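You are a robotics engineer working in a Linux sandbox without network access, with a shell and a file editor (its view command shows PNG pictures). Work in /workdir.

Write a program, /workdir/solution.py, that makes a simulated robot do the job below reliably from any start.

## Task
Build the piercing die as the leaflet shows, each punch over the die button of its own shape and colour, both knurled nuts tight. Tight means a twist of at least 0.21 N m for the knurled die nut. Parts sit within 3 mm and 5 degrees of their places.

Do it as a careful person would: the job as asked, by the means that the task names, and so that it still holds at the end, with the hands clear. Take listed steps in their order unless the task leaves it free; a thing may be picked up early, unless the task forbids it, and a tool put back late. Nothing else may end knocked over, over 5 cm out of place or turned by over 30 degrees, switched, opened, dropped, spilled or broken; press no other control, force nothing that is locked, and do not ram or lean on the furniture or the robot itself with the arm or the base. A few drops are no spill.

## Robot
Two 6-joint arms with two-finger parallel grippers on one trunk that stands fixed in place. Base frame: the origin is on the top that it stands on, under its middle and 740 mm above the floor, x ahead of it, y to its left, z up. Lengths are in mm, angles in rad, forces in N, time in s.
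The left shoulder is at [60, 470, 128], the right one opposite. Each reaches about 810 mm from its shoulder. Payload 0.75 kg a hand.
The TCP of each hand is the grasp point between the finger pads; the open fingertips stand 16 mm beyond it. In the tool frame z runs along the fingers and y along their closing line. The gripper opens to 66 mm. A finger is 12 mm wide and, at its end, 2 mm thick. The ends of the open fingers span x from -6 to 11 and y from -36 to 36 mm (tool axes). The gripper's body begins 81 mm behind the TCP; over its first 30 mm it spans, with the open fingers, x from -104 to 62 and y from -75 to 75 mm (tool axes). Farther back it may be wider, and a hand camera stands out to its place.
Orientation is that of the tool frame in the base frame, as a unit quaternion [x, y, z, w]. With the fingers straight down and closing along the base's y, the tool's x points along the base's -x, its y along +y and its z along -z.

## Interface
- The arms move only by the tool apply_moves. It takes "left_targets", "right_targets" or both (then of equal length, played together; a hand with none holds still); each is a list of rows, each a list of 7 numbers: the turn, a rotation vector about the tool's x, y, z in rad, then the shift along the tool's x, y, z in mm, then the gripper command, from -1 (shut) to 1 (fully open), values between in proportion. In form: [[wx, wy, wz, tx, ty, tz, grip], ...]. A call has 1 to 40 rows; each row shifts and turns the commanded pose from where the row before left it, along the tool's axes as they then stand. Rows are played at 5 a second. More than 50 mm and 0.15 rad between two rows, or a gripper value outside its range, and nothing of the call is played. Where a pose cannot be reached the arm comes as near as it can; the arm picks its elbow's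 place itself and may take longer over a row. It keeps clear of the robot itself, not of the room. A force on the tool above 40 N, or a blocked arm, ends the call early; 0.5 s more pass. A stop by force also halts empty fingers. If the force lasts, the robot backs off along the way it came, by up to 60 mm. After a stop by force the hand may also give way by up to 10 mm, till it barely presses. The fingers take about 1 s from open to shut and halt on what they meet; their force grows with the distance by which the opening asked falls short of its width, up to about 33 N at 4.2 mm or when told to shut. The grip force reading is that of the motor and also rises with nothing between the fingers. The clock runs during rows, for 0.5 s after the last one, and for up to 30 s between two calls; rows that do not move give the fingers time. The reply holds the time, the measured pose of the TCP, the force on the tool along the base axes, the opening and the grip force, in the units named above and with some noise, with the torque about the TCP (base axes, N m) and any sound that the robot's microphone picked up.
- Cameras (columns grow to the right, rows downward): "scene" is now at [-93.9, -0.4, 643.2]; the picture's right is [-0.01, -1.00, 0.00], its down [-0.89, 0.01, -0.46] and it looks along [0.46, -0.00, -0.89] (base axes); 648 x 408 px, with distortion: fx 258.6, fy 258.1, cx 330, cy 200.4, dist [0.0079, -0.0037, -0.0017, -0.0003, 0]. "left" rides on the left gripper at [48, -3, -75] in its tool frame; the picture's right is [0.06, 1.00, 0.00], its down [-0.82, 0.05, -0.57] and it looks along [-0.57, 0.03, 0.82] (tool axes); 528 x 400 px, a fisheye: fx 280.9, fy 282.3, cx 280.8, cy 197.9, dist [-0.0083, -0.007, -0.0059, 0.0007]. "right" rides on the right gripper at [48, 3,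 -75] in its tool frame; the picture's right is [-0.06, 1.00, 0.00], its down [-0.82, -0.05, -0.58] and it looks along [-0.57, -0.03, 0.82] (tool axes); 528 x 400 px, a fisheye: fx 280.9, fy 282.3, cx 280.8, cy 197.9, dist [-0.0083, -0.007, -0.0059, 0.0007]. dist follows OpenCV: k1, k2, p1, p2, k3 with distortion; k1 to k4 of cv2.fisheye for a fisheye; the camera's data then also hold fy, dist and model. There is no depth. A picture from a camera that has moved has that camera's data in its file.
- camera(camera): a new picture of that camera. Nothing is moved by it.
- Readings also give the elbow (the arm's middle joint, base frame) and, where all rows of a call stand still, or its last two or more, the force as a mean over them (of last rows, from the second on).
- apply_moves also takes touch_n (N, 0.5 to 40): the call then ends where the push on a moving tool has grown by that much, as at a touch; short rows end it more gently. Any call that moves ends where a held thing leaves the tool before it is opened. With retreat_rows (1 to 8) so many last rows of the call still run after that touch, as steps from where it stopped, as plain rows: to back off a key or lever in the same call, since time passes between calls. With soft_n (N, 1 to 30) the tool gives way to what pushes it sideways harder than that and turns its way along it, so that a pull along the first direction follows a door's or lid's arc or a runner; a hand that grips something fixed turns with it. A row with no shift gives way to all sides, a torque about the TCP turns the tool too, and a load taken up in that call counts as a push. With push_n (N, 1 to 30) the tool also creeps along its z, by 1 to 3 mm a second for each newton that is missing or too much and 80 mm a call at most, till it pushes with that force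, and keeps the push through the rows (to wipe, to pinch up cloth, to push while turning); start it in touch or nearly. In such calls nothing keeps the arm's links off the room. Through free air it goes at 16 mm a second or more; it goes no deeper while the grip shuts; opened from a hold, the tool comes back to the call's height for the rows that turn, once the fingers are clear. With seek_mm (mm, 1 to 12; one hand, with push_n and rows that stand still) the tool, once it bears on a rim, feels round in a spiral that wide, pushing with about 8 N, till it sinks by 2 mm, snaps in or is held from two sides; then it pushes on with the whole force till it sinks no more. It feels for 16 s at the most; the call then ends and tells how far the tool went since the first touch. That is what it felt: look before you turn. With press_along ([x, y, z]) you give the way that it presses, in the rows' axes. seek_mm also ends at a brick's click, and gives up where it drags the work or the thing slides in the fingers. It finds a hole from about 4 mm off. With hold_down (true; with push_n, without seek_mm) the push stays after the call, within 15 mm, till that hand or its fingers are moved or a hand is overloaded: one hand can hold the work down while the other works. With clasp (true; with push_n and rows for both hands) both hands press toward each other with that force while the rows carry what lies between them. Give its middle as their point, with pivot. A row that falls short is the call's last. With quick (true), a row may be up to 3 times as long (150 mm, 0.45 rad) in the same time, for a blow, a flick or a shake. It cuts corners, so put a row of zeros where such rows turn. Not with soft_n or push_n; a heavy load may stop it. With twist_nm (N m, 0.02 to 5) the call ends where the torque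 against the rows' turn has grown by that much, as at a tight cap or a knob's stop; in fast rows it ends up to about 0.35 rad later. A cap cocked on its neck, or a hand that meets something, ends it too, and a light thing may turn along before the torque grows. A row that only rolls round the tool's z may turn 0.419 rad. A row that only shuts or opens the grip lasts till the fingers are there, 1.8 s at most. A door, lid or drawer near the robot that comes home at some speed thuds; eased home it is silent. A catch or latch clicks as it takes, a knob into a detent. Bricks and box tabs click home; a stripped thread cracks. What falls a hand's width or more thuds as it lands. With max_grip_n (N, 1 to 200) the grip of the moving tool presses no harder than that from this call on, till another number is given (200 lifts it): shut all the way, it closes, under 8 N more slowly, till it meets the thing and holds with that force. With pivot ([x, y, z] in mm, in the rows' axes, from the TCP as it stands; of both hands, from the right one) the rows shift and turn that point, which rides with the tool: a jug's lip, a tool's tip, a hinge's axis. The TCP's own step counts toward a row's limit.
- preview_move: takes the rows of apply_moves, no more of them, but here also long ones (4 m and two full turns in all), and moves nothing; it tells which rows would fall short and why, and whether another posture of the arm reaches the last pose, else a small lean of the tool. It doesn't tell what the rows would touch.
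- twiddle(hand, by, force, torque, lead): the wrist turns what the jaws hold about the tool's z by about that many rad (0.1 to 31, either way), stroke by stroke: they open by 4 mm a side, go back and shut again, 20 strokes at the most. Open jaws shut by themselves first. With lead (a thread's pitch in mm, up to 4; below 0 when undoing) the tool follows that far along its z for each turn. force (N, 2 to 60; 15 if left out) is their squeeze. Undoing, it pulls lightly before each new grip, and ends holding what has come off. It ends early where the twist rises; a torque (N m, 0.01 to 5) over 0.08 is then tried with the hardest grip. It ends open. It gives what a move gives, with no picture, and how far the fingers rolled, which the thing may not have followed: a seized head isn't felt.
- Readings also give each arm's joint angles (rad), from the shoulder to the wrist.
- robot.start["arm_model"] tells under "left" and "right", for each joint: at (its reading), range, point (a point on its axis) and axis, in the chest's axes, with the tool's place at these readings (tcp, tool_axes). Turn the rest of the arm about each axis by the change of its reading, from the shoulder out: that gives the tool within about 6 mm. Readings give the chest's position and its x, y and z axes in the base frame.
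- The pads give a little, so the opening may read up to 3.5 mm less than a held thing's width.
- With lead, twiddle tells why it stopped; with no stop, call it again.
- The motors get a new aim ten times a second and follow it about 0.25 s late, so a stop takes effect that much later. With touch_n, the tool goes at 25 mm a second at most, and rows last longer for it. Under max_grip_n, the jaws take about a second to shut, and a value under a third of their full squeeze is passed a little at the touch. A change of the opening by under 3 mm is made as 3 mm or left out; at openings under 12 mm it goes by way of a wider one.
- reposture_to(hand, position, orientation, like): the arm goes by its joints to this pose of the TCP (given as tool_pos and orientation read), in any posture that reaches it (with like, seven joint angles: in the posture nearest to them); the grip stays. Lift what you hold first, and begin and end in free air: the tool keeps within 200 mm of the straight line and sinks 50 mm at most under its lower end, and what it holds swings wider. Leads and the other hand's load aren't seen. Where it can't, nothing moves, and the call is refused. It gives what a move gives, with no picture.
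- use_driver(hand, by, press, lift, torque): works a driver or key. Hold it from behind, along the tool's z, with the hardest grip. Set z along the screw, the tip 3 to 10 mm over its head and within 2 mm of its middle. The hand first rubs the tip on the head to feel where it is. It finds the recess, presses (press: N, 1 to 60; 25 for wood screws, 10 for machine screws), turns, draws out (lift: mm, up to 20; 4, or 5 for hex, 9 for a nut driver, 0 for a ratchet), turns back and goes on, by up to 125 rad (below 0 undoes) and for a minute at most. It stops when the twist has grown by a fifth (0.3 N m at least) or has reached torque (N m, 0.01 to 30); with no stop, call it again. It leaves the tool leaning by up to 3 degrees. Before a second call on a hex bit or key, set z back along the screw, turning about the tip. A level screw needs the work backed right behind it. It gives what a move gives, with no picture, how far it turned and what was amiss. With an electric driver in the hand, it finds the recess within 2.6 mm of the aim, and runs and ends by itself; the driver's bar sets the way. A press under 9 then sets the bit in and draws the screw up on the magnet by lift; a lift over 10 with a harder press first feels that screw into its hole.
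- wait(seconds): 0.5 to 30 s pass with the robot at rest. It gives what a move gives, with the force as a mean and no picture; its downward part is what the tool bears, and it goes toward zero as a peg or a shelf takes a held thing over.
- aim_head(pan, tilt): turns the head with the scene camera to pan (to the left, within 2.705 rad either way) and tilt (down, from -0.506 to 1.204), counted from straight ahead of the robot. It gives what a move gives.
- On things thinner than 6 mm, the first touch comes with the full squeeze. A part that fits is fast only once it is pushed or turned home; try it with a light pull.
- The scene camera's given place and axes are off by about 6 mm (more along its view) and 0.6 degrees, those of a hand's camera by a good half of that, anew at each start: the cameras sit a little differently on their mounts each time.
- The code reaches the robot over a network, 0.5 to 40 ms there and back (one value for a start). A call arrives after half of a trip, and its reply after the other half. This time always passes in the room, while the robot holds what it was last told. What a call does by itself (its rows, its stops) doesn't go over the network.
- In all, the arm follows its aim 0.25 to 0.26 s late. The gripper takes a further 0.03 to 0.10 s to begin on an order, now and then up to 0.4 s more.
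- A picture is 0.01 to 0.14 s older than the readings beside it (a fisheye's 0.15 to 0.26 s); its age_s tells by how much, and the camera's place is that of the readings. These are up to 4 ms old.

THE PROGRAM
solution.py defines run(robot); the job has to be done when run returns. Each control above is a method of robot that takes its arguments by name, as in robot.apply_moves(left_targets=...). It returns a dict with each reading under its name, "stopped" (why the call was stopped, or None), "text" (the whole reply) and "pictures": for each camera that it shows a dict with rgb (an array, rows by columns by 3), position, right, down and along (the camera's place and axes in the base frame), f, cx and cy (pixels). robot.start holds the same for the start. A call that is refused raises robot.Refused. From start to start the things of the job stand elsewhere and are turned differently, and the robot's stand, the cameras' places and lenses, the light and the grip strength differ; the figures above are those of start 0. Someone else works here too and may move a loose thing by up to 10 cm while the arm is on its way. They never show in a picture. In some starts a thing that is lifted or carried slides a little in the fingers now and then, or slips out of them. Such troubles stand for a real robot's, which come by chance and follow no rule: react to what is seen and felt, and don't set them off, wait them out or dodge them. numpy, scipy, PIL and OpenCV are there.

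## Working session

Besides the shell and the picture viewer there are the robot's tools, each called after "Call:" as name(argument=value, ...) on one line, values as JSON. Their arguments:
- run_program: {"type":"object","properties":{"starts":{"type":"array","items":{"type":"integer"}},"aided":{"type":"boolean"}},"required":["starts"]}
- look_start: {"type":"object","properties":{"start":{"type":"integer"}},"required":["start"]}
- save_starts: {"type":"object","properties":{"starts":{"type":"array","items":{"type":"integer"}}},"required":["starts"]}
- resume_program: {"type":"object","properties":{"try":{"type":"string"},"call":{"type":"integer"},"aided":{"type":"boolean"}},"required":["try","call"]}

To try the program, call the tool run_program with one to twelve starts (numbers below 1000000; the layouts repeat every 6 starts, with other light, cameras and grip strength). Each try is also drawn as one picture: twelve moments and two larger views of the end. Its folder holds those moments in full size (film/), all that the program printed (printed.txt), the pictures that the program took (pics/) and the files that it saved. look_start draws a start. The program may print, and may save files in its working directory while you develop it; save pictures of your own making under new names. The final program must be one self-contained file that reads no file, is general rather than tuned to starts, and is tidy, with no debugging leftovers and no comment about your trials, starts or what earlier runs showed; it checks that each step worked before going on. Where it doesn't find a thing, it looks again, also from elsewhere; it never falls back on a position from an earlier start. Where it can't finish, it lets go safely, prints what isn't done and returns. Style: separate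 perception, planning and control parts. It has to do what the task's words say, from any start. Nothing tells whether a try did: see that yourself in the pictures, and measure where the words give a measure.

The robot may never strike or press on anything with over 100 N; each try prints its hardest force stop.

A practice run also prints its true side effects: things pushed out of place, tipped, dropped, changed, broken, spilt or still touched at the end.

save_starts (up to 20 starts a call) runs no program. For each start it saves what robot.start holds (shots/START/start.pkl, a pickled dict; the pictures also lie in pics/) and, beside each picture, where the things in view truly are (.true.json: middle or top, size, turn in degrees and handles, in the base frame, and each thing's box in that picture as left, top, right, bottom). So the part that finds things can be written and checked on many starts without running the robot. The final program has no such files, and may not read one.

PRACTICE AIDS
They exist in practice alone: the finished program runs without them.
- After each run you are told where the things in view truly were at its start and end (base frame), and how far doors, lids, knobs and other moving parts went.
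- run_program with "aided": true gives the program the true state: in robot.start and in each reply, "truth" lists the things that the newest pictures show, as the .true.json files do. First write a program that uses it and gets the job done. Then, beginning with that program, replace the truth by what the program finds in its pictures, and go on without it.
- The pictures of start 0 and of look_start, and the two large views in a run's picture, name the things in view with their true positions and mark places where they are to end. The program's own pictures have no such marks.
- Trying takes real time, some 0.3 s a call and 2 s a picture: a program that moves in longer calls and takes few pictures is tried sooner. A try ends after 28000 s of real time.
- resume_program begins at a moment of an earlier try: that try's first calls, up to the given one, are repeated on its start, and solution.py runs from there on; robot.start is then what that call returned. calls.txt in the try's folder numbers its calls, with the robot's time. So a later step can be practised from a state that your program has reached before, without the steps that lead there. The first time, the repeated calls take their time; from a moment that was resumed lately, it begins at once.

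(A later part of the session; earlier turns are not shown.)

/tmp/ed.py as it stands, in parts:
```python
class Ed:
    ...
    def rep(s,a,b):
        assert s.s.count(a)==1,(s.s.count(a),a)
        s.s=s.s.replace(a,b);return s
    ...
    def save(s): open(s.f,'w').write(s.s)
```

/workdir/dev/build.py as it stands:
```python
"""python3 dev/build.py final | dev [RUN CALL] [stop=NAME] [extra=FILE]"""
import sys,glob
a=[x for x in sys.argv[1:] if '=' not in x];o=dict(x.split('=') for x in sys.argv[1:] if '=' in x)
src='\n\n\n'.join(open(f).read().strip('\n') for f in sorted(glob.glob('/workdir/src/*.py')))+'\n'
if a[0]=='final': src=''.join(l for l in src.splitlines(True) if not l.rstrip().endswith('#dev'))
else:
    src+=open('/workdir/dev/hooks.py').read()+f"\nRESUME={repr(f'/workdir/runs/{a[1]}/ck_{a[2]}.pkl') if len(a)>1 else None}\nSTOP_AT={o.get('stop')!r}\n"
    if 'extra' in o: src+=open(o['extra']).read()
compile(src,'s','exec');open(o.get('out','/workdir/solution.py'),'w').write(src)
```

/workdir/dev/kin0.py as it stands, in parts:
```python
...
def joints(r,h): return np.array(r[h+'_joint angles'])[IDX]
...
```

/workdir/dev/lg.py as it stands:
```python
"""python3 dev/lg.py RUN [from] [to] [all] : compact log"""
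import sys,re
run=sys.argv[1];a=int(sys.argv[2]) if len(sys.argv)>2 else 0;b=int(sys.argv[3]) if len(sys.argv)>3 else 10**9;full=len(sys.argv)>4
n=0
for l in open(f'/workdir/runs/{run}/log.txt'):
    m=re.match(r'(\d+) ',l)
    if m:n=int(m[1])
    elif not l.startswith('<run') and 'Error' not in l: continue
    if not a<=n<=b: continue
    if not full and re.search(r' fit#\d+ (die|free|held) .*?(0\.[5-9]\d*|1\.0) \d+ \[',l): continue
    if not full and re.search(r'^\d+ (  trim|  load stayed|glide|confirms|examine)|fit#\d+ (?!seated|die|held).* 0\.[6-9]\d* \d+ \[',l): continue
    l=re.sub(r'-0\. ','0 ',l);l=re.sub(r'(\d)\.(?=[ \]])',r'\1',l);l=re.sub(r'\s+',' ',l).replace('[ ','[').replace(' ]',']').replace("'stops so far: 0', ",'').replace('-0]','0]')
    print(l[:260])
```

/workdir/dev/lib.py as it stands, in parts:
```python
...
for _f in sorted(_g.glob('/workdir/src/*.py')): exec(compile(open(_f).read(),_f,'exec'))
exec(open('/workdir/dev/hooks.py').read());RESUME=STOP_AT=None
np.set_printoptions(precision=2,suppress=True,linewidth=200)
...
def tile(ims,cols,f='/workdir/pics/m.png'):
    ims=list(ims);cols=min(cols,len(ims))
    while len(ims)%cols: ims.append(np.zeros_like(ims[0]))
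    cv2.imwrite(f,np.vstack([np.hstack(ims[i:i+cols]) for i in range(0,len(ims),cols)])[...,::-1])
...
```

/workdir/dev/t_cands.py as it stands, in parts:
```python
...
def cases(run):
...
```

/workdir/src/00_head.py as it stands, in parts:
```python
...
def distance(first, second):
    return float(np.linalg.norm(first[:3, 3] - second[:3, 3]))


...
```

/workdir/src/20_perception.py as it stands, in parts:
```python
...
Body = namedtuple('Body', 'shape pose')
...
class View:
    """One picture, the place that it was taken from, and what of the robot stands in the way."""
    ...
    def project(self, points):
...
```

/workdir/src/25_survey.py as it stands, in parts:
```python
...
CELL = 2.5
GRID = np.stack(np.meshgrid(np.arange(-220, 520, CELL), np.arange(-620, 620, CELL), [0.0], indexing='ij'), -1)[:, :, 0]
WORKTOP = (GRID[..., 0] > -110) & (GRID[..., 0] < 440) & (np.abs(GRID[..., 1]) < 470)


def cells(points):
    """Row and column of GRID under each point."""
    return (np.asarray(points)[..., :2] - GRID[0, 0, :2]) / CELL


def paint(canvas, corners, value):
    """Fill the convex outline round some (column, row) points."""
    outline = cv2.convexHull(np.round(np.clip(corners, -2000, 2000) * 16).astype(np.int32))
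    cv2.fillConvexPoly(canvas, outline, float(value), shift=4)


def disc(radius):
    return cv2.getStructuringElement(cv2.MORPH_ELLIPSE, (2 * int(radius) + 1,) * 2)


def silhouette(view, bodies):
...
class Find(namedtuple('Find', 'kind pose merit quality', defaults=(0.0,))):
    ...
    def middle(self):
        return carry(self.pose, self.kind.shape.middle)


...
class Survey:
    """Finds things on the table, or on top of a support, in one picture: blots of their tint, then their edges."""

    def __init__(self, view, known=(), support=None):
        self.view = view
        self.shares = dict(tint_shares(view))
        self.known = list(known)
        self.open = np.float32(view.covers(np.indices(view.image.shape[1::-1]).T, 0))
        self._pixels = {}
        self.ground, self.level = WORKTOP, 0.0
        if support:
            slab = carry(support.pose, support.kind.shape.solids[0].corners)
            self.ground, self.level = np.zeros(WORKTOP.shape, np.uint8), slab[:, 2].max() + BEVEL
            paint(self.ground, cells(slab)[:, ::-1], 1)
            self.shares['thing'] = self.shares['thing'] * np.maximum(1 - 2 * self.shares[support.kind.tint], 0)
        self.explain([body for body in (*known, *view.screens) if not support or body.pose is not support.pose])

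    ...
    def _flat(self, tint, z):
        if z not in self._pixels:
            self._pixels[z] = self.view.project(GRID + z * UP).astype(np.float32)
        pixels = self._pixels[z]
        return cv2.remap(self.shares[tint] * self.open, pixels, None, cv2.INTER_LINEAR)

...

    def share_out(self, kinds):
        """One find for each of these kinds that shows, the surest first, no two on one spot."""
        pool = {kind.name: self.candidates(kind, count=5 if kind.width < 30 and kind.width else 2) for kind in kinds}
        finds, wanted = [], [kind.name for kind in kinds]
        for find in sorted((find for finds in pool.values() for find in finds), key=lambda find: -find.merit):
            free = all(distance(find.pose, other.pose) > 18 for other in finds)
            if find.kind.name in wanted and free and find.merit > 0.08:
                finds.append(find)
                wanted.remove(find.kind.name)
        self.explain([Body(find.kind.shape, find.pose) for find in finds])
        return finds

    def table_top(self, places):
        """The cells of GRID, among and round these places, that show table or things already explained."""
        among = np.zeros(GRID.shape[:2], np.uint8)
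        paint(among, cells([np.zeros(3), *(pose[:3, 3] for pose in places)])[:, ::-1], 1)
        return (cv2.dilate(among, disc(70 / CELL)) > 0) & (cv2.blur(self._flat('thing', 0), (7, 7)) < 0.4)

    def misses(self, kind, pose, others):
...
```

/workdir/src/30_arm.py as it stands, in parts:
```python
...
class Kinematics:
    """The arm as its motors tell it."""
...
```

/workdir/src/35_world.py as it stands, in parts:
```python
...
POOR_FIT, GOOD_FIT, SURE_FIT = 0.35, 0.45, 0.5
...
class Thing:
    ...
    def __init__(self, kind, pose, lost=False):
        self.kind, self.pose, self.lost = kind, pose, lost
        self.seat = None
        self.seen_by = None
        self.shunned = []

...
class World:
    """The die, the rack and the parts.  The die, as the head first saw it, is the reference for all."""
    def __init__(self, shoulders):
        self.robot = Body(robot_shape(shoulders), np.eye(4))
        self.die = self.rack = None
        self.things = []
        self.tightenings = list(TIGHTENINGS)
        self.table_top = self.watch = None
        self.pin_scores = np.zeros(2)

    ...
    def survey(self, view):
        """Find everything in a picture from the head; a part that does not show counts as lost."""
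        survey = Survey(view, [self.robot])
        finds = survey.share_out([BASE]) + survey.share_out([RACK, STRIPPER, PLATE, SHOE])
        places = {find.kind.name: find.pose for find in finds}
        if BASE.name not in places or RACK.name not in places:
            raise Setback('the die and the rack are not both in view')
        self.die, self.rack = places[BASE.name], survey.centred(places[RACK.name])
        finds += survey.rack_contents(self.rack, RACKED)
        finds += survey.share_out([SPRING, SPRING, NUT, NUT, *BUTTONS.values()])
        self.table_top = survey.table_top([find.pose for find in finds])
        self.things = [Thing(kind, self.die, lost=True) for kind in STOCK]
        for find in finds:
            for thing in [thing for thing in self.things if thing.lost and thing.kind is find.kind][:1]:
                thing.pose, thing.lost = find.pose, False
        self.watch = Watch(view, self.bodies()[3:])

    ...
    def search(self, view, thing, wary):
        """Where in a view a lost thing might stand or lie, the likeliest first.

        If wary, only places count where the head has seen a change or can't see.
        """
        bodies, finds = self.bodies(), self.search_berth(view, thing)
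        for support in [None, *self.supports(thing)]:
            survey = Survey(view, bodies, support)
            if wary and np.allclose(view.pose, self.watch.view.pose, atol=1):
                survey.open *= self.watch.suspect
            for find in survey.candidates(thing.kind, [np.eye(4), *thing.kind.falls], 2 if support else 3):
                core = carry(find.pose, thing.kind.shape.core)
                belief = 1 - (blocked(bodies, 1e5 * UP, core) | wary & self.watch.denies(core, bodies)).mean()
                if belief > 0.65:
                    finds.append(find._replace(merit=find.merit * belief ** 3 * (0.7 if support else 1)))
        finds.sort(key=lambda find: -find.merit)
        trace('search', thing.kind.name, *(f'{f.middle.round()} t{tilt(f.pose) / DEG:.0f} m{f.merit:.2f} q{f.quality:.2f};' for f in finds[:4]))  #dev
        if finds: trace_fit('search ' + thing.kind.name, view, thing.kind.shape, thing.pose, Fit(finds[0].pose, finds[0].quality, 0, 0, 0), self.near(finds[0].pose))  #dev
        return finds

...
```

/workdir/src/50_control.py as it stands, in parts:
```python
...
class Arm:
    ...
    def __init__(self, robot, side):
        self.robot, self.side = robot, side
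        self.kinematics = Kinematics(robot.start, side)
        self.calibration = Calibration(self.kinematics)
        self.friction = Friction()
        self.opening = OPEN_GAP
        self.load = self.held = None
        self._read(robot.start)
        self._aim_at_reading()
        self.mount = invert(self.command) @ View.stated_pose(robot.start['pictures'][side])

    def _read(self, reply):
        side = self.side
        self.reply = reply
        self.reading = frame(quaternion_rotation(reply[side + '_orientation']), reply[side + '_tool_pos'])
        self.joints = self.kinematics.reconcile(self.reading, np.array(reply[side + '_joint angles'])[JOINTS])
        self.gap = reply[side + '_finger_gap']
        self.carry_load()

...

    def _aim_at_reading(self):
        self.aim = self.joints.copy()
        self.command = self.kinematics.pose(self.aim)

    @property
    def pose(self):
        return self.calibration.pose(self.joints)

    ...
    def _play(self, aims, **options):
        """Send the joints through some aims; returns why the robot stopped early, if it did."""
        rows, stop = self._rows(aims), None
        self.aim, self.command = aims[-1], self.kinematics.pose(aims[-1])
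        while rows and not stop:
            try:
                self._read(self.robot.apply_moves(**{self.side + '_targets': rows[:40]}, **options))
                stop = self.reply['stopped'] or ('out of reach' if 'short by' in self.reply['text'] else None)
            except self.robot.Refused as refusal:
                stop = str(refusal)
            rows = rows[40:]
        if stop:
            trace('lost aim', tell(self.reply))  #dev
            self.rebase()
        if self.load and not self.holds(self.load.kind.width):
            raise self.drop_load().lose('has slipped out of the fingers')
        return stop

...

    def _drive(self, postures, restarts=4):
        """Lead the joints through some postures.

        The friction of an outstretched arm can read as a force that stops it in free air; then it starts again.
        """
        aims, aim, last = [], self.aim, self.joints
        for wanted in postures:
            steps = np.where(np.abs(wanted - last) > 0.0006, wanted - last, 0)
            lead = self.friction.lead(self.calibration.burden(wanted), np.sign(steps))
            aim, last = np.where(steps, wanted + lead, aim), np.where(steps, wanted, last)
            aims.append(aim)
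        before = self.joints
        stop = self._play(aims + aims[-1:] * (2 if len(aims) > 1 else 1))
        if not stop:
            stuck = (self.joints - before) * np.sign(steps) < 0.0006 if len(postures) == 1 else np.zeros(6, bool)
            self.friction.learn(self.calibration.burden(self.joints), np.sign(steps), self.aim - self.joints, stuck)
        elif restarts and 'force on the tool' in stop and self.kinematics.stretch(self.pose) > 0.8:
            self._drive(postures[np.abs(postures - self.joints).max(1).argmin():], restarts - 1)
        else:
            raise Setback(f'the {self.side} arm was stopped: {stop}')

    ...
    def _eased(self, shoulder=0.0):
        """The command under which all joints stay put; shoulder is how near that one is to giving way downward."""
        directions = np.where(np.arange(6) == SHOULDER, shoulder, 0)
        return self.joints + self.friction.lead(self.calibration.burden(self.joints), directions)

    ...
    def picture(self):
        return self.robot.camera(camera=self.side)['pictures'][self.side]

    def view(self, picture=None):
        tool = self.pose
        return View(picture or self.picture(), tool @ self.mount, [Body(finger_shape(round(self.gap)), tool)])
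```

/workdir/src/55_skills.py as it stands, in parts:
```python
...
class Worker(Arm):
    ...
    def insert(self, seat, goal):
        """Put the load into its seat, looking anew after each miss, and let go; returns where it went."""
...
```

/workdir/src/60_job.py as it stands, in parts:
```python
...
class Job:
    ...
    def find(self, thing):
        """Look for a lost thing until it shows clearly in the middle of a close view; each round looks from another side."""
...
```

```bash
cd /workdir && cat dev/ed.py && cat > /tmp/e.py <<'E'
import sys;sys.path.insert(0,'/workdir/dev')
from ed import Ed
e=Ed('25_survey.py')
e.rep('''    def __init__(self, view, known=(), support=None):''','''    def __init__(self, view, known=(), ground=WORKTOP, support=None):''')
e.rep('''self.ground, self.level = WORKTOP, 0.0''','''self.ground, self.level = ground, 0.0''')
e.rep('''    def share_out(self, kinds):''','''    def stands_out(self, find):
        """Whether something fills a find's outline and ends there, unlike the rim of something larger."""
        inside = silhouette(self.view, [Body(find.kind.shape, find.pose)])
        scale = self.view.picture['f'] / distance(self.view.pose, find.pose)
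        border = cv2.dilate(inside, disc(max(3, 8 * scale))) - cv2.dilate(inside, disc(max(1, 2 * scale)))
        filled, crowded, tinted = ((self.shares[tint] * self.open * area).sum() / ((self.open * area).sum() + 1)
                                   for tint, area in (('thing', inside), ('thing', border), (find.kind.tint, border)))
        return filled > 0.42 and crowded < 0.5 and min(crowded, tinted) < 0.32

    def share_out(self, kinds):''')
e.rep('''    def table_top(self, places):
        """The cells of GRID, among and round these places, that show table or things already explained."""
        among = np.zeros(GRID.shape[:2], np.uint8)
        paint(among, cells([np.zeros(3), *(pose[:3, 3] for pose in places)])[:, ::-1], 1)
        return (cv2.dilate(among, disc(70 / CELL)) > 0) & (cv2.blur(self._flat('thing', 0), (7, 7)) < 0.4)
''','''    def bare(self):
        """The cells of GRID that show table or things already explained."""
        return WORKTOP & (cv2.blur(self._flat('thing', 0), (7, 7)) < 0.4)

    def table_top(self, places):
        """The bare cells among and round these places."""
        among = np.zeros(GRID.shape[:2], np.uint8)
        paint(among, cells([np.zeros(3), *(pose[:3, 3] for pose in places)])[:, ::-1], 1)
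        return (cv2.dilate(among, disc(70 / CELL)) > 0) & self.bare()
''')
e.save()
e=Ed('35_world.py')
e.rep('self.table_top = self.watch = None','self.ground = self.table_top = self.watch = None')
e.rep('''        self.table_top = survey.table_top([find.pose for find in finds])
''','''        self.ground = cv2.morphologyEx(np.uint8(survey.bare()), cv2.MORPH_CLOSE, disc(30 / CELL))
        self.table_top = survey.table_top([find.pose for find in finds])
''')
e.rep('survey = Survey(view, bodies, support)','survey = Survey(view, bodies, self.ground, support)')
e.rep('''                if belief > 0.65:
                    finds.append(find._replace(merit=find.merit * belief ** 3 * (0.7 if support else 1)))''','''                if belief > 0.55 and survey.stands_out(find):
                    finds.append(find._replace(merit=find.merit * belief * (0.7 if support else 1)))''')
e.save()
e=Ed('50_control.py')
e.rep('''        self._read(robot.start)
        self._aim_at_reading()
''','''        self._read(robot.start)
        self._set_aim(self.joints)
''')
e.rep('''    def _aim_at_reading(self):
        self.aim = self.joints.copy()
        self.command = self.kinematics.pose(self.aim)
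''','''    def _set_aim(self, joints):
        self.aim, self.command = joints, self.kinematics.pose(joints)
''')
e.rep('''        self.aim, self.command = aims[-1], self.kinematics.pose(aims[-1])
''','''        self._set_aim(aims[-1])
''')
e.rep('''        self._aim_at_reading()
        try:''','''        self._set_aim(self._eased())
        try:''')
e.rep('''            self._aim_at_reading()

''','''            self._set_aim(self.joints)

''')
e.rep('''in free air; then it starts again.''','''in free air; then it goes on more slowly.''')
e.rep('restarts=4','restarts=3')
e.rep('''            self._drive(postures[np.abs(postures - self.joints).max(1).argmin():], restarts - 1)''','''            rest = [self.joints, *postures[np.abs(postures - self.joints).max(1).argmin():]]
            self._drive([joints for ends in zip(rest, rest[1:]) for joints in np.linspace(*ends, 4)[1:]], restarts - 1)''')
e.save()
E
python3 /tmp/e.py; grep -n "_aim_at_reading\|Survey(" src/* dev/*.py | cut -c1-140
cat > /tmp/g.py <<'E'
import sys;sys.path.insert(0,'/workdir/dev')
from lib import *
ims=[]
for n in (0,1,2,3,4,5,15,21):
    st=pickle.load(open(f'/workdir/shots/{n}/start.pkl','rb'));W=World([Kinematics(st,s).shoulder for s in('left','right')]);v=View(st['pictures']['scene']);W.survey(v)
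    im=cv2.remap(v.picture['rgb'],v.project(GRID).astype(np.float32),None,1);im[W.ground==0]=im[W.ground==0]//2+np.uint8((90,0,0));ims.append(im[::-1,::-1].copy())
tile(ims,3)
E
python3 /tmp/g.py
```

```text
class Ed:
    def __init__(s,f): s.f='/workdir/src/'+f;s.s=open(s.f).read()
    def rep(s,a,b):
        assert s.s.count(a)==1,(s.s.count(a),a)
        s.s=s.s.replace(a,b);return s
    def cut(s,a,b,new):
        i=s.s.index(a);j=s.s.index(b,i) if b else len(s.s)
        s.s=s.s[:i]+new+s.s[j:];return s
    def save(s): open(s.f,'w').write(s.s)
src/35_world.py:91:        survey = Survey(view, [self.robot])
src/35_world.py:109:        survey = Survey(view)
src/35_world.py:129:            survey = Survey(view, bodies, self.ground, support)
dev/t_cands.py:38:            s=Survey(view,bodies,sup)
dev/t_sur.py:8:    S=Survey(v,[rb]);F=S.share_out([BASE]);F+=S.share_out([RACK,STRIPPER,PLATE,SHOE]);rack=[f for f in F if f.kind is RACK][0
```

View /workdir/pics/m.png

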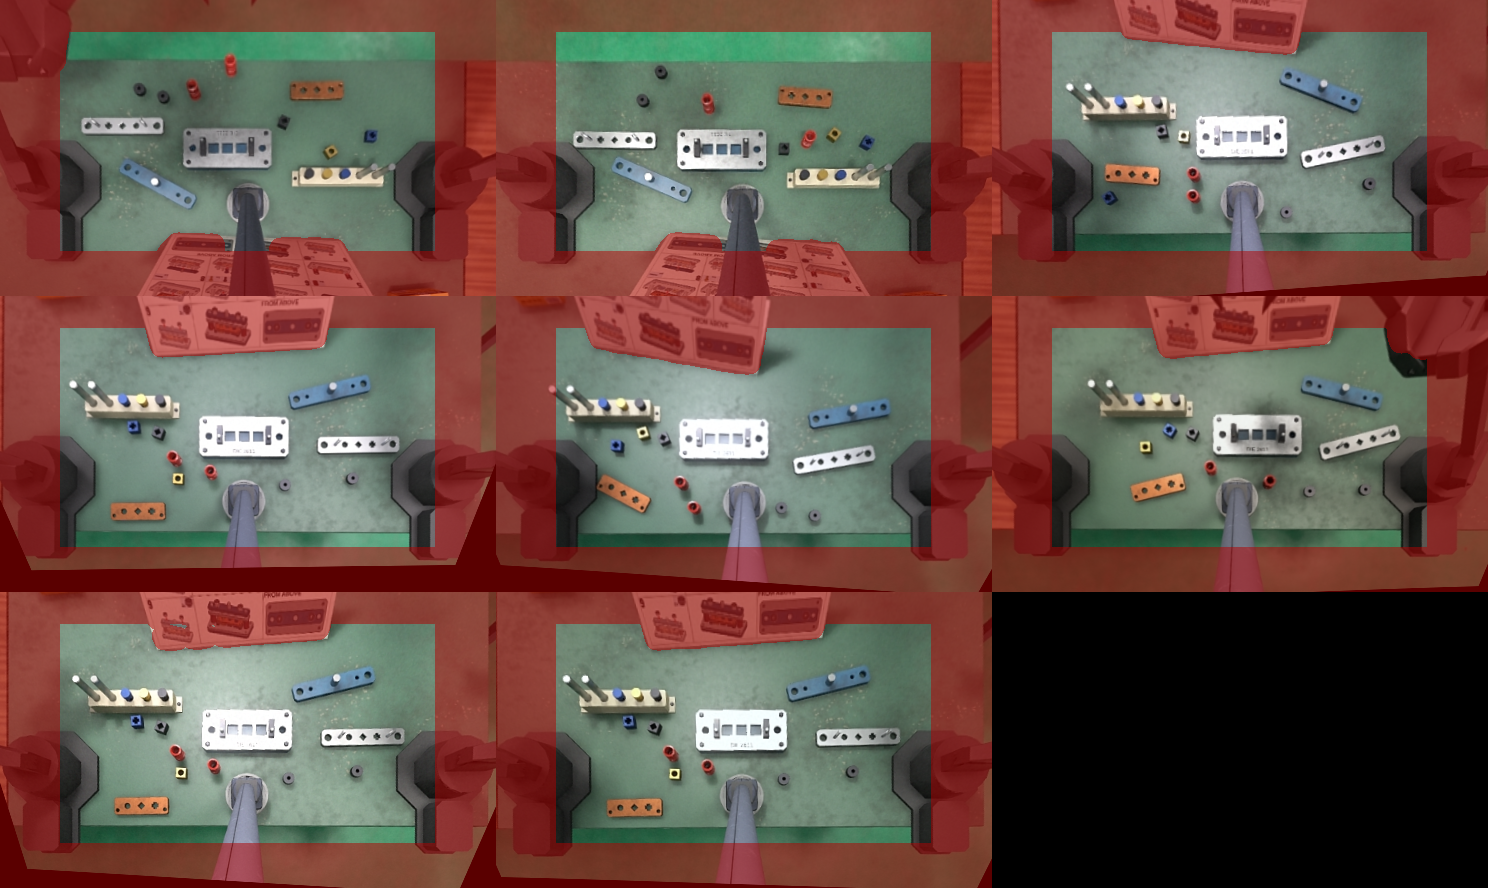

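```bash
cd /workdir && sed -i "s/return WORKTOP & (cv2.blur(self._flat('thing', 0), (7, 7)) < 0.4)/return cv2.blur(self._flat('thing', 0), (7, 7)) < 0.4/" src/25_survey.py && sed -i 's/s=Survey(view,bodies,sup)/s=Survey(view,bodies,WORKTOP,sup)/' dev/t_cands.py && cat > dev/t_search2.py <<'E'
import sys;sys.path.insert(0,'/workdir/dev')
from t_cands import *
for run in sys.argv[1:]:
    st=pickle.load(open(f'/workdir/shots/{run.split("start")[1]}/start.pkl','rb'));G=World([Kinematics(st,s).shoulder for s in('left','right')]);G.survey(View(st['pictures']['scene']));out=[]
    for k,W,t,view,true in cases(run):
        W.ground=G.ground;fs=W.search(view,t,False);ok=[any(np.linalg.norm((f.middle-p)[:2])<15 and abs(f.middle[2]-p[2])<8 for p in true) for f in fs]
        tag=f"{k}{'s' if view.image.shape[1]>600 else 'h'}:"
        if not fs: out.append(tag+'-')
        else:
            acc=fs[0].quality>SURE_FIT and fs[0].merit>0.15
            out.append(tag+('T' if ok[0] and acc else 't' if ok[0] else (f'F{fs[0].middle.round().astype(int)}{t.kind.name[-6:]}' if acc else 'f')+(f'#{ok.index(True)}' if any(ok) else '')))
    print(run,*out,flush=True)
E
export OMP_NUM_THREADS=1 OPENBLAS_NUM_THREADS=1
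(python3 dev/t_search2.py 027_start21 024_start13 026_start21 > /tmp/c1.txt 2>&1 &) ; python3 dev/t_search2.py 024_start15 023_start12 026_start19 > /tmp/c2.txt 2>&1; python3 dev/t_rack.py 2>&1 | tail -8 | cut -c1-200; cat /tmp/c1.txt /tmp/c2.txt
```

```text
  BAD 21 pillar die pillar 7 False

  BAD 21 cross button cross die button 7 False

  BAD 21 diamond punch diamond piercing punch 7 False
22 [2.6 5.1] | 23 [1.6 3.2] | 24 [0.6 0.2] | 25 [2.1 4.1] | 
  BAD 25 cross punch cross piercing punch 7 False
26 [ 0.5 -1.4] | 27 [ 0.1 -2.1] | 28 [0.6 0.1] | 29 [1.9 6.3] | 
027_start21 49s:f 51h:T 53h:T 55h:T 57h:- 59h:T 61h:T 63h:- 65h:- 67h:f 69h:F[ 322 -589    8]pillar 76h:- 78h:f#1 81h:- 84h:- 87h:- 88s:f 90h:- 92h:- 94h:- 96h:f 98h:- 100h:f 102h:f
024_start13 19s:T 26s:T 31h:T 36s:T 38h:T 43s:T 45h:T 50s:T 52h:T 57s:f#1 60h:F[511 491   9] punch 63h:f#1 66h:T 69h:f#1 72h:- 73s:f#1 76h:f 79h:f#1 82h:T 85h:- 90s:T 94s:T 96h:T 98h:T 100h:T 102h:T 105s:T 107h:T 112s:T 114h:T 120s:T 122h:T 127s:T 129h:T 134s:T 136h:T 142s:T 144h:T
026_start21 47s:T 49h:T 65s:T 67h:T 81s:T 83h:T 127s:T 129h:T 167s:T 169h:T
024_start15 23s:f 26h:- 29h:T 32h:T 35h:f 38h:f 43s:T 46h:T 49h:T 54s:T 56h:T 61s:T 63h:T 68s:T 70h:T 75s:T 77h:T 82s:T 84h:T 89s:T 91h:T 96s:T 98h:T 103s:T 105h:T 110s:T 112h:T 117s:T 119h:t 121h:f 123h:t 124s:T 126h:t 128h:f 130h:t 135s:T 137h:T
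Traceback (most recent call last):
  File "/workdir/dev/t_search2.py", line 6, in <module>
    W.ground=G.ground;fs=W.search(view,t,False);ok=[any(np.linalg.norm((f.middle-p)[:2])<15 and abs(f.middle[2]-p[2])<8 for p in true) for f in fs]
                         ~~~~~~~~^^^^^^^^^^^^^^
  File "/workdir/src/35_world.py", line 134, in search
    belief = 1 - (blocked(bodies, 1e5 * UP, core) | wary & self.watch.denies(core, bodies)).mean()
                                                           ^^^^^^^^^^
AttributeError: 'World' object has no attribute 'watch'
```

```bash
cd /workdir && cat > /tmp/e.py <<'E'
import sys;sys.path.insert(0,'/workdir/dev')
from ed import Ed
e=Ed('25_survey.py')
e.rep('''WORKTOP = (GRID[..., 0] > -110) & (GRID[..., 0] < 440) & (np.abs(GRID[..., 1]) < 470)
''','''BETWEEN_ARMS = (GRID[..., 0] > -110) & (np.abs(GRID[..., 1]) < 470)
WORKTOP = BETWEEN_ARMS & (GRID[..., 0] < 440)
''').save()
e=Ed('35_world.py')
e.rep('np.uint8(survey.bare())','np.uint8(survey.bare() & BETWEEN_ARMS)').save()
E
python3 /tmp/e.py; export OMP_NUM_THREADS=1 OPENBLAS_NUM_THREADS=1; (python3 dev/t_plan.py 0,1,2,3,4,5 > /tmp/plan.txt 2>&1 &); python3 dev/t_rack.py 2>&1 | grep BAD | awk '$(NF-1)>8 || $NF=="True"' | head -20; sleep 100; grep -E "start|NO PLAN|RELAY|None|shoe|plat|stripper" /tmp/plan.txt | cut -c1-200
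```

```text
start 0 [140.35  48.5   -0.     0.     0.    89.92]
  stripper  0s | r 1.4 col 289 at [ 288. -172.] yaw 91->90 lean 10 route 22
  top shoe  0s | l 0.0 col 188 at [ 57. 221.] yaw -119->-90 lean 0 route 19
start 1 [136.9   52.42  -0.     0.     0.    89.94]
  stripper  0s | r 1.5 col 295 at [ 271. -152.] yaw 85->90 lean 10 route 23
  top shoe  0s | l 0.0 col 182 at [ 67. 226.] yaw -113->-90 lean 0 route 19
start 2 [167.77  -5.49   0.     0.    -0.   -89.57]
  stripper  0s | l 0.5 col 123 at [ 80. 265.] yaw -94->-90 lean 10 route 25
  top shoe  0s | r 0.5 col 267 at [ 289. -201.] yaw 68->90 lean 10 route 18
start 3 [158.62   8.26   0.     0.    -0.   -90.42]
  stripper  0s | l 0.3 col 153 at [-21. 270.] yaw -89->-90 lean 0 route 30
  top shoe  0s | r 0.8 col 250 at [ 274. -203.] yaw 103->90 lean 10 route 19
start 4 [153.05  47.23  -0.    -0.     0.   -90.01]
  stripper  0s | l 0.6 col 114 at [ 23. 296.] yaw -118->-90 lean 0 route 27
  top shoe  0s | r 2.3 col 172 at [ 221. -262.] yaw 100->90 lean 10 route 25
  nut       2s | r 17.0 col 251 at [-12. -92.] yaw -90->-90 lean 10 route 25 RELAY | l 2.0 col 446 at [255.   0.] yaw -90->-75 lean 0 route 21
start 5 [163.09 -43.57   0.     0.     0.   -90.26]
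  stripper  0s | l 1.3 col 184 at [ 38. 201.] yaw -76->-90 lean 10 route 28
  top shoe  0s | r 0.0 col 243 at [ 271. -252.] yaw 76->90 lean 0 route 19
```

```bash
cd /workdir && grep -E "punch pl" /tmp/plan.txt | cut -c1-200; python3 dev/build.py dev && python3 -c "import ast;ast.parse(open('solution.py').read())" && tail -3 solution.py; df -h /workdir | tail -1
```

```text
  punch pla 0s | l 0.0 col 148 at [199. 307.] yaw -90->-90 lean 0 route 21
  punch pla 0s | l 0.4 col 126 at [164. 316.] yaw -91->-90 lean 0 route 23
  punch pla 0s | r 0.6 col 142 at [ 136. -254.] yaw 102->90 lean 10 route 23
  punch pla 0s | r 0.7 col 127 at [ 143. -273.] yaw 91->90 lean 10 route 25
  punch pla 0s | r 2.2 col 165 at [ 106. -223.] yaw 100->90 lean 10 route 26
  punch pla 0s | r 0.0 col 128 at [ 149. -296.] yaw 105->90 lean 0 route 23

RESUME=None
STOP_AT=None
/dev/vda        252G  7.2G   75G   9% /
```

Call:
run_program(starts=[30,31,32,33,34,35])

```text
start 30: the program ran to its end; ended at 2248 s after 1867 calls; force stops 1, the hardest at 40 N; side effects: none; picture: runs/028_start30/film.png
truly, at the start (base frame, mm): die pillar middle [70.0, -305.0, 56.0], turned 90.0 degrees; die pillar middle [70.0, -267.0, 56.0], turned 90.0 degrees; round die button middle [134.0, -205.0, 10.0], turned 123.0 degrees; diamond die button middle [208.0, -89.0, 10.0], turned 66.0 degrees; cross die button middle [173.0, -305.0, 10.0], turned 85.0 degrees; bronze stripper middle [289.0, -172.0, 5.0], turned 91.0 degrees; pillar spring middle [338.0, 41.0, 23.0], turned 91.0 degrees; pillar spring middle [279.0, 132.0, 23.0], turned 81.0 degrees; punch plate middle [198.0, 310.0, 23.0], turned 90.0 degrees; round piercing punch middle [70.0, -185.0, 30.0], turned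 90.0 degrees; diamond piercing punch middle [70.0, -143.0, 30.0], turned 90.0 degrees; cross piercing punch middle [70.0, -227.0, 30.0], turned 90.0 degrees; top shoe middle [55.0, 223.0, 17.0], turned 61.0 degrees; knurled die nut middle [268.0, 208.0, 10.0], turned -95.0 degrees; knurled die nut middle [286.0, 266.0, 10.0], turned -121.0 degrees
truly, at the end (base frame, mm): die pillar middle [140.0, -35.0, 55.0], turned 60.0 degrees; die pillar middle [140.0, 135.0, 55.0], turned -45.0 degrees; bronze stripper middle [140.0, 50.0, 40.0], turned 90.0 degrees; pillar spring middle [140.0, -35.0, 45.0], turned 60.0 degrees; pillar spring middle [140.0, 135.0, 45.0], turned 64.0 degrees; punch plate middle [141.0, 50.0, 90.0], turned 90.0 degrees; top shoe middle [141.0, 50.0, 105.0], turned -90.0 degrees; knurled die nut middle [141.0, -8.0, 110.0], turned -121.0 degrees; knurled die nut middle [141.0, 108.0, 110.0], turned -153.0 degrees
Setback: the top shoe is not where it was.
The die is built and both nuts are tight.
END 1867 4523s

start 31: the program ran to its end; ended at 3261 s after 2788 calls; force stops 1, the hardest at 40 N; side effects: none; picture: runs/028_start31/film.png
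truly, at the start (base frame, mm): die pillar middle [70.0, -305.0, 56.0], turned 90.0 degrees; die pillar middle [70.0, -267.0, 56.0], turned 90.0 degrees; round die button middle [179.0, -224.0, 10.0], turned 52.0 degrees; diamond die button middle [145.0, -102.0, 10.0], turned 89.0 degrees; cross die button middle [160.0, -306.0, 10.0], turned 62.0 degrees; bronze stripper middle [275.0, -155.0, 5.0], turned 86.0 degrees; pillar spring middle [163.0, -159.0, 23.0], turned 69.0 degrees; pillar spring middle [249.0, 83.0, 23.0], turned 55.0 degrees; punch plate middle [167.0, 314.0, 23.0], turned 89.0 degrees; round piercing punch middle [70.0, -185.0, 30.0], turned 90.0 degrees; diamond piercing punch middle [70.0, -143.0, 30.0], turned 90.0 degrees; cross piercing punch middle [70.0, -227.0, 30.0], turned 90.0 degrees; top shoe middle [70.0, 223.0, 17.0], turned 67.0 degrees; knurled die nut middle [262.0, 244.0, 10.0], turned -105.0 degrees; knurled die nut middle [332.0, 199.0, 10.0], turned -89.0 degrees
truly, at the end (base frame, mm): die pillar middle [140.0, 135.0, 55.0], turned -60.0 degrees; die pillar middle [140.0, -35.0, 55.0], turned 52.0 degrees; bronze stripper middle [140.0, 50.0, 40.0], turned 90.0 degrees; pillar spring middle [140.0, -35.0, 45.0], turned 83.0 degrees; pillar spring middle [141.0, 135.0, 45.0], turned 35.0 degrees; punch plate middle [140.0, 50.0, 90.0], turned 90.0 degrees; top shoe middle [140.0, 50.0, 105.0], turned 90.0 degrees; knurled die nut middle [140.0, 108.0, 110.0], turned -135.0 degrees; knurled die nut middle [140.0, -8.0, 110.0], turned 171.0 degrees
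Setback: the nut is not between the fingers.
Setback: the nut is not between the fingers.
The die is built and both nuts are tight.
END 2788 7377s

start 32: the program ran to its end; ended at 2386 s after 2003 calls; force stops 0; side effects: none; picture: runs/028_start32/film.png
truly, at the start (base frame, mm): die pillar middle [230.0, 355.0, 56.0], turned -90.0 degrees; die pillar middle [230.0, 317.0, 56.0], turned -90.0 degrees; round die button middle [163.0, 139.0, 10.0], turned -96.0 degrees; diamond die button middle [177.0, 193.0, 10.0], turned -79.0 degrees; cross die button middle [18.0, 322.0, 10.0], turned -57.0 degrees; bronze stripper middle [75.0, 268.0, 5.0], turned -95.0 degrees; pillar spring middle [69.0, 114.0, 23.0], turned -97.0 degrees; pillar spring middle [18.0, 115.0, 23.0], turned -87.0 degrees; punch plate middle [126.0, -244.0, 23.0], turned -78.0 degrees; round piercing punch middle [230.0, 235.0, 30.0], turned -90.0 degrees; diamond piercing punch middle [230.0, 193.0, 30.0], turned -90.0 degrees; cross piercing punch middle [230.0, 277.0, 30.0], turned -90.0 degrees; top shoe middle [277.0, -192.0, 17.0], turned -112.0 degrees; knurled die nut middle [-20.0, -106.0, 10.0], turned 52.0 degrees; knurled die nut middle [48.0, -305.0, 10.0], turned 84.0 degrees; screw carton middle [545.0, 460.0, 30.0], turned -85.0 degrees
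truly, at the end (base frame, mm): die pillar middle [161.0, 85.0, 55.0], turned -76.0 degrees; die pillar middle [159.0, -85.0, 55.0], turned 90.0 degrees; bronze stripper middle [160.0, 0.0, 40.0], turned -90.0 degrees; pillar spring middle [160.0, 85.0, 45.0], turned 175.0 degrees; pillar spring middle [159.0, -85.0, 45.0], turned -71.0 degrees; punch plate middle [160.0, 0.0, 90.0], turned -91.0 degrees; top shoe middle [160.0, 0.0, 105.0], turned -91.0 degrees; knurled die nut middle [159.0, -58.0, 110.0], turned -154.0 degrees; knurled die nut middle [161.0, 58.0, 110.0], turned 140.0 degrees; screw carton middle [545.0, 460.0, 30.0], turned -85.0 degrees; leaflet middle [485.0, 66.0, 133.0], turned -96.0 degrees
Setback: the diamond button has slipped out of the fingers.
Setback: the cross button is not where it was.
The die is built and both nuts are tight.
END 2003 4655s

start 33: the program ran to its end; ended at 2512 s after 2190 calls; force stops 0; side effects: none; picture: runs/028_start33/film.png
truly, at the start (base frame, mm): die pillar middle [230.0, 355.0, 56.0], turned -90.0 degrees; die pillar middle [230.0, 317.0, 56.0], turned -90.0 degrees; round die button middle [58.0, 159.0, 10.0], turned -92.0 degrees; diamond die button middle [170.0, 209.0, 10.0], turned -110.0 degrees; cross die button middle [183.0, 268.0, 10.0], turned -85.0 degrees; bronze stripper middle [-21.0, 260.0, 5.0], turned -89.0 degrees; pillar spring middle [104.0, 166.0, 23.0], turned -75.0 degrees; pillar spring middle [71.0, 78.0, 23.0], turned -91.0 degrees; punch plate middle [147.0, -282.0, 23.0], turned -89.0 degrees; round piercing punch middle [230.0, 235.0, 30.0], turned -90.0 degrees; diamond piercing punch middle [230.0, 193.0, 30.0], turned -90.0 degrees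; cross piercing punch middle [230.0, 277.0, 30.0], turned -90.0 degrees; top shoe middle [277.0, -211.0, 17.0], turned -76.0 degrees; knurled die nut middle [45.0, -101.0, 10.0], turned 76.0 degrees; knurled die nut middle [62.0, -266.0, 10.0], turned 110.0 degrees; screw carton middle [545.0, 460.0, 30.0], turned -85.0 degrees
truly, at the end (base frame, mm): die pillar middle [159.0, -85.0, 55.0], turned 135.0 degrees; die pillar middle [161.0, 85.0, 55.0], turned -121.0 degrees; bronze stripper middle [160.0, 0.0, 40.0], turned -90.0 degrees; pillar spring middle [161.0, 85.0, 45.0], turned -75.0 degrees; pillar spring middle [159.0, -85.0, 45.0], turned -91.0 degrees; punch plate middle [160.0, -1.0, 90.0], turned -91.0 degrees; top shoe middle [160.0, 0.0, 105.0], turned -91.0 degrees; knurled die nut middle [159.0, -59.0, 110.0], turned 155.0 degrees; knurled die nut middle [161.0, 57.0, 110.0], turned -158.0 degrees; screw carton middle [545.0, 460.0, 30.0], turned -85.0 degrees; leaflet middle [474.0, 19.0, 133.0], turned -86.0 degrees
Setback: the pillar does not go in.
The die is built and both nuts are tight.
END 2190 4742s

start 34: the program ran to its end; ended at 2392 s after 1995 calls; force stops 0; side effects: none; picture: runs/028_start34/film.png
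truly, at the start (base frame, mm): die pillar middle [230.0, 405.0, 56.0], turned -90.0 degrees; die pillar middle [230.0, 367.0, 56.0], turned -90.0 degrees; round die button middle [176.0, 248.0, 10.0], turned -72.0 degrees; diamond die button middle [164.0, 198.0, 10.0], turned -67.0 degrees; cross die button middle [145.0, 313.0, 10.0], turned -93.0 degrees; bronze stripper middle [29.0, 299.0, 5.0], turned -118.0 degrees; pillar spring middle [51.0, 151.0, 23.0], turned -59.0 degrees; pillar spring middle [-8.0, 120.0, 23.0], turned -60.0 degrees; punch plate middle [113.0, -222.0, 23.0], turned -80.0 degrees; round piercing punch middle [230.0, 285.0, 30.0], turned -90.0 degrees; diamond piercing punch middle [230.0, 243.0, 30.0], turned -90.0 degrees; cross piercing punch middle [230.0, 327.0, 30.0], turned -90.0 degrees; top shoe middle [229.0, -262.0, 17.0], turned -80.0 degrees; knurled die nut middle [-7.0, -90.0, 10.0], turned 103.0 degrees; knurled die nut middle [-26.0, -172.0, 10.0], turned 68.0 degrees; leaflet middle [461.0, 158.0, 133.0], turned -100.0 degrees
truly, at the end (base frame, mm): die pillar middle [160.0, 135.0, 55.0], turned -108.0 degrees; die pillar middle [160.0, -35.0, 55.0], turned 107.0 degrees; bronze stripper middle [160.0, 50.0, 40.0], turned -90.0 degrees; pillar spring middle [160.0, -35.0, 45.0], turned -34.0 degrees; pillar spring middle [160.0, 135.0, 45.0], turned 165.0 degrees; punch plate middle [160.0, 49.0, 90.0], turned -90.0 degrees; top shoe middle [160.0, 49.0, 105.0], turned -90.0 degrees; knurled die nut middle [160.0, 107.0, 110.0], turned -93.0 degrees; knurled die nut middle [159.0, -9.0, 110.0], turned 36.0 degrees; leaflet middle [461.0, 158.0, 133.0], turned -100.0 degrees; screw carton middle [545.0, 510.0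, 30.0], turned -85.0 degrees
Setback: the stripper has slid too far in the fingers.
Setback: the round punch is not where it was.
Setback: the right arm finds no way.
The die is built and both nuts are tight.
END 1995 4565s

start 35: the program ran to its end; ended at 2297 s after 2009 calls; force stops 1, the hardest at 40 N; side effects: none; picture: runs/028_start35/film.png
truly, at the start (base frame, mm): die pillar middle [230.0, 305.0, 56.0], turned -90.0 degrees; die pillar middle [230.0, 267.0, 56.0], turned -90.0 degrees; round die button middle [130.0, 223.0, 10.0], turned -88.0 degrees; diamond die button middle [165.0, 110.0, 10.0], turned -118.0 degrees; cross die button middle [172.0, 165.0, 10.0], turned -122.0 degrees; bronze stripper middle [34.0, 195.0, 5.0], turned -76.0 degrees; pillar spring middle [77.0, 63.0, 23.0], turned -88.0 degrees; pillar spring middle [44.0, -78.0, 23.0], turned -71.0 degrees; punch plate middle [147.0, -305.0, 23.0], turned -75.0 degrees; round piercing punch middle [230.0, 185.0, 30.0], turned -90.0 degrees; diamond piercing punch middle [230.0, 143.0, 30.0], turned -90.0 degrees; cross piercing punch middle [230.0, 227.0, 30.0], turned -90.0 degrees; top shoe middle [270.0, -260.0, 17.0], turned -104.0 degrees; knurled die nut middle [24.0, -179.0, 10.0], turned 85.0 degrees; knurled die nut middle [29.0, -316.0, 10.0], turned 109.0 degrees; leaflet middle [472.0, -13.0, 133.0], turned -85.0 degrees
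truly, at the end (base frame, mm): die pillar middle [160.0, -135.0, 55.0], turned -122.0 degrees; die pillar middle [160.0, 35.0, 55.0], turned -90.0 degrees; bronze stripper middle [160.0, -50.0, 40.0], turned -90.0 degrees; pillar spring middle [161.0, 35.0, 45.0], turned -163.0 degrees; pillar spring middle [160.0, -136.0, 45.0], turned -69.0 degrees; punch plate middle [160.0, -51.0, 90.0], turned -90.0 degrees; top shoe middle [160.0, -51.0, 105.0], turned -90.0 degrees; knurled die nut middle [160.0, 7.0, 110.0], turned -67.0 degrees; knurled die nut middle [160.0, -109.0, 110.0], turned 111.0 degrees; screw carton middle [545.0, 410.0, 30.0], turned -85.0 degrees; leaflet middle [472.0, -13.0, 133.0], turned -85.0 degrees
The die is built and both nuts are tight.
END 2009 4385s
```

```bash
cd /workdir; for s in 30 31 32 33 34 35; do echo "== $s"; python3 dev/lg.py 028_start$s | grep -E "SETBACK|lost aim|MISS|WALKED|DRAG|RECOUNT|REFUSED" | cut -c1-170 | sed "s/the force on the tool passed.*//" | tr '\n' ';' | cut -c1-1500; echo; done
```

```text
== 30
190 MISS 0 ;295 MISS 0 ;535 lost aim ['stops so far: 1, the hardest at 40 N', 'stopped in row 4 (right hand): ;1063 SETBACK the top shoe is not where it was ;

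== 31
306 lost aim ['stops so far: 1, the hardest at 40 N', 'stopped in row 3 (right hand): ;603 MISS 0 ;638 MISS 1 ;665 MISS 2 ;686 MISS 3 ;1455 lost aim ['stops so far: 2, the hardest at 40 N', 'stopped in row 18 (right hand): the arm was blocked (hand on something outside); the commanded pose is now the mea;1971 WALKED None 3.4947220358052458 ;2060 WALKED None 6.073443163881183 ;2061 lost aim ['stops so far: 2, the hardest at 40 N', 'stopped in row 1 (right hand): the held thing left the tool; the commanded pose is now the measured one'] ;2070 SETBACK the nut is not between the fingers ;2113 WALKED None 3.7564172241252027 ;2208 WALKED None 3.2028199455747277 ;2261 WALKED None 3.0781997198776923 ;2280 WALKED None 3.333406589269412 ;2390 WALKED None 5.001728134550943 ;2391 lost aim ['stops so far: 2, the hardest at 40 N', 'stopped in row 1 (right hand): the held thing left the tool; the commanded pose is now the measured one'] ;2400 SETBACK the nut is not between the fingers ;2474 lost aim ['stops so far: 2, the hardest at 40 N', 'stopped in row 21 (right hand): the held thing left the tool; the commanded pose is now the measured one'] ;2678 WALKED None 4.997229697457972 ;2721 lost aim ['stops so far: 3, the hardest at 40 N', 'stopped in row 18 (right hand): the arm was blocked (hand on something outside); the commanded pose is now the mea;2743 WALKED None 3.07141102833739 ;2765 WALKED None 3.765383572203828 ;

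== 32
310 MISS 0 ;396 lost aim ['stopped in row 8 (left hand): the held thing left the tool; the commanded pose is now the measured one'] ;397 SETBACK the diamond button has slipped out of the fingers ;499 SETBACK the cross button is not where it was ;949 MISS 0 ;1140 MISS 0 ;

== 33
135 MISS 0 ;173 MISS 1 ;211 MISS 2 ;248 MISS 3 ;289 MISS 4 ;321 MISS 5 ;349 MISS 6 ;377 MISS 7 ;378 SETBACK the pillar does not go in ;934 MISS 0 ;957 MISS 1 ;

== 34
480 SETBACK the stripper has slid too far in the fingers ;809 SETBACK the round punch is not where it was ;1254 SETBACK the right arm finds no way ;

== 35
210 MISS 0 ;544 lost aim ['stops so far: 1, the hardest at 40 N', 'stopped in row 4 (left hand): ;754 MISS 0 ;
```

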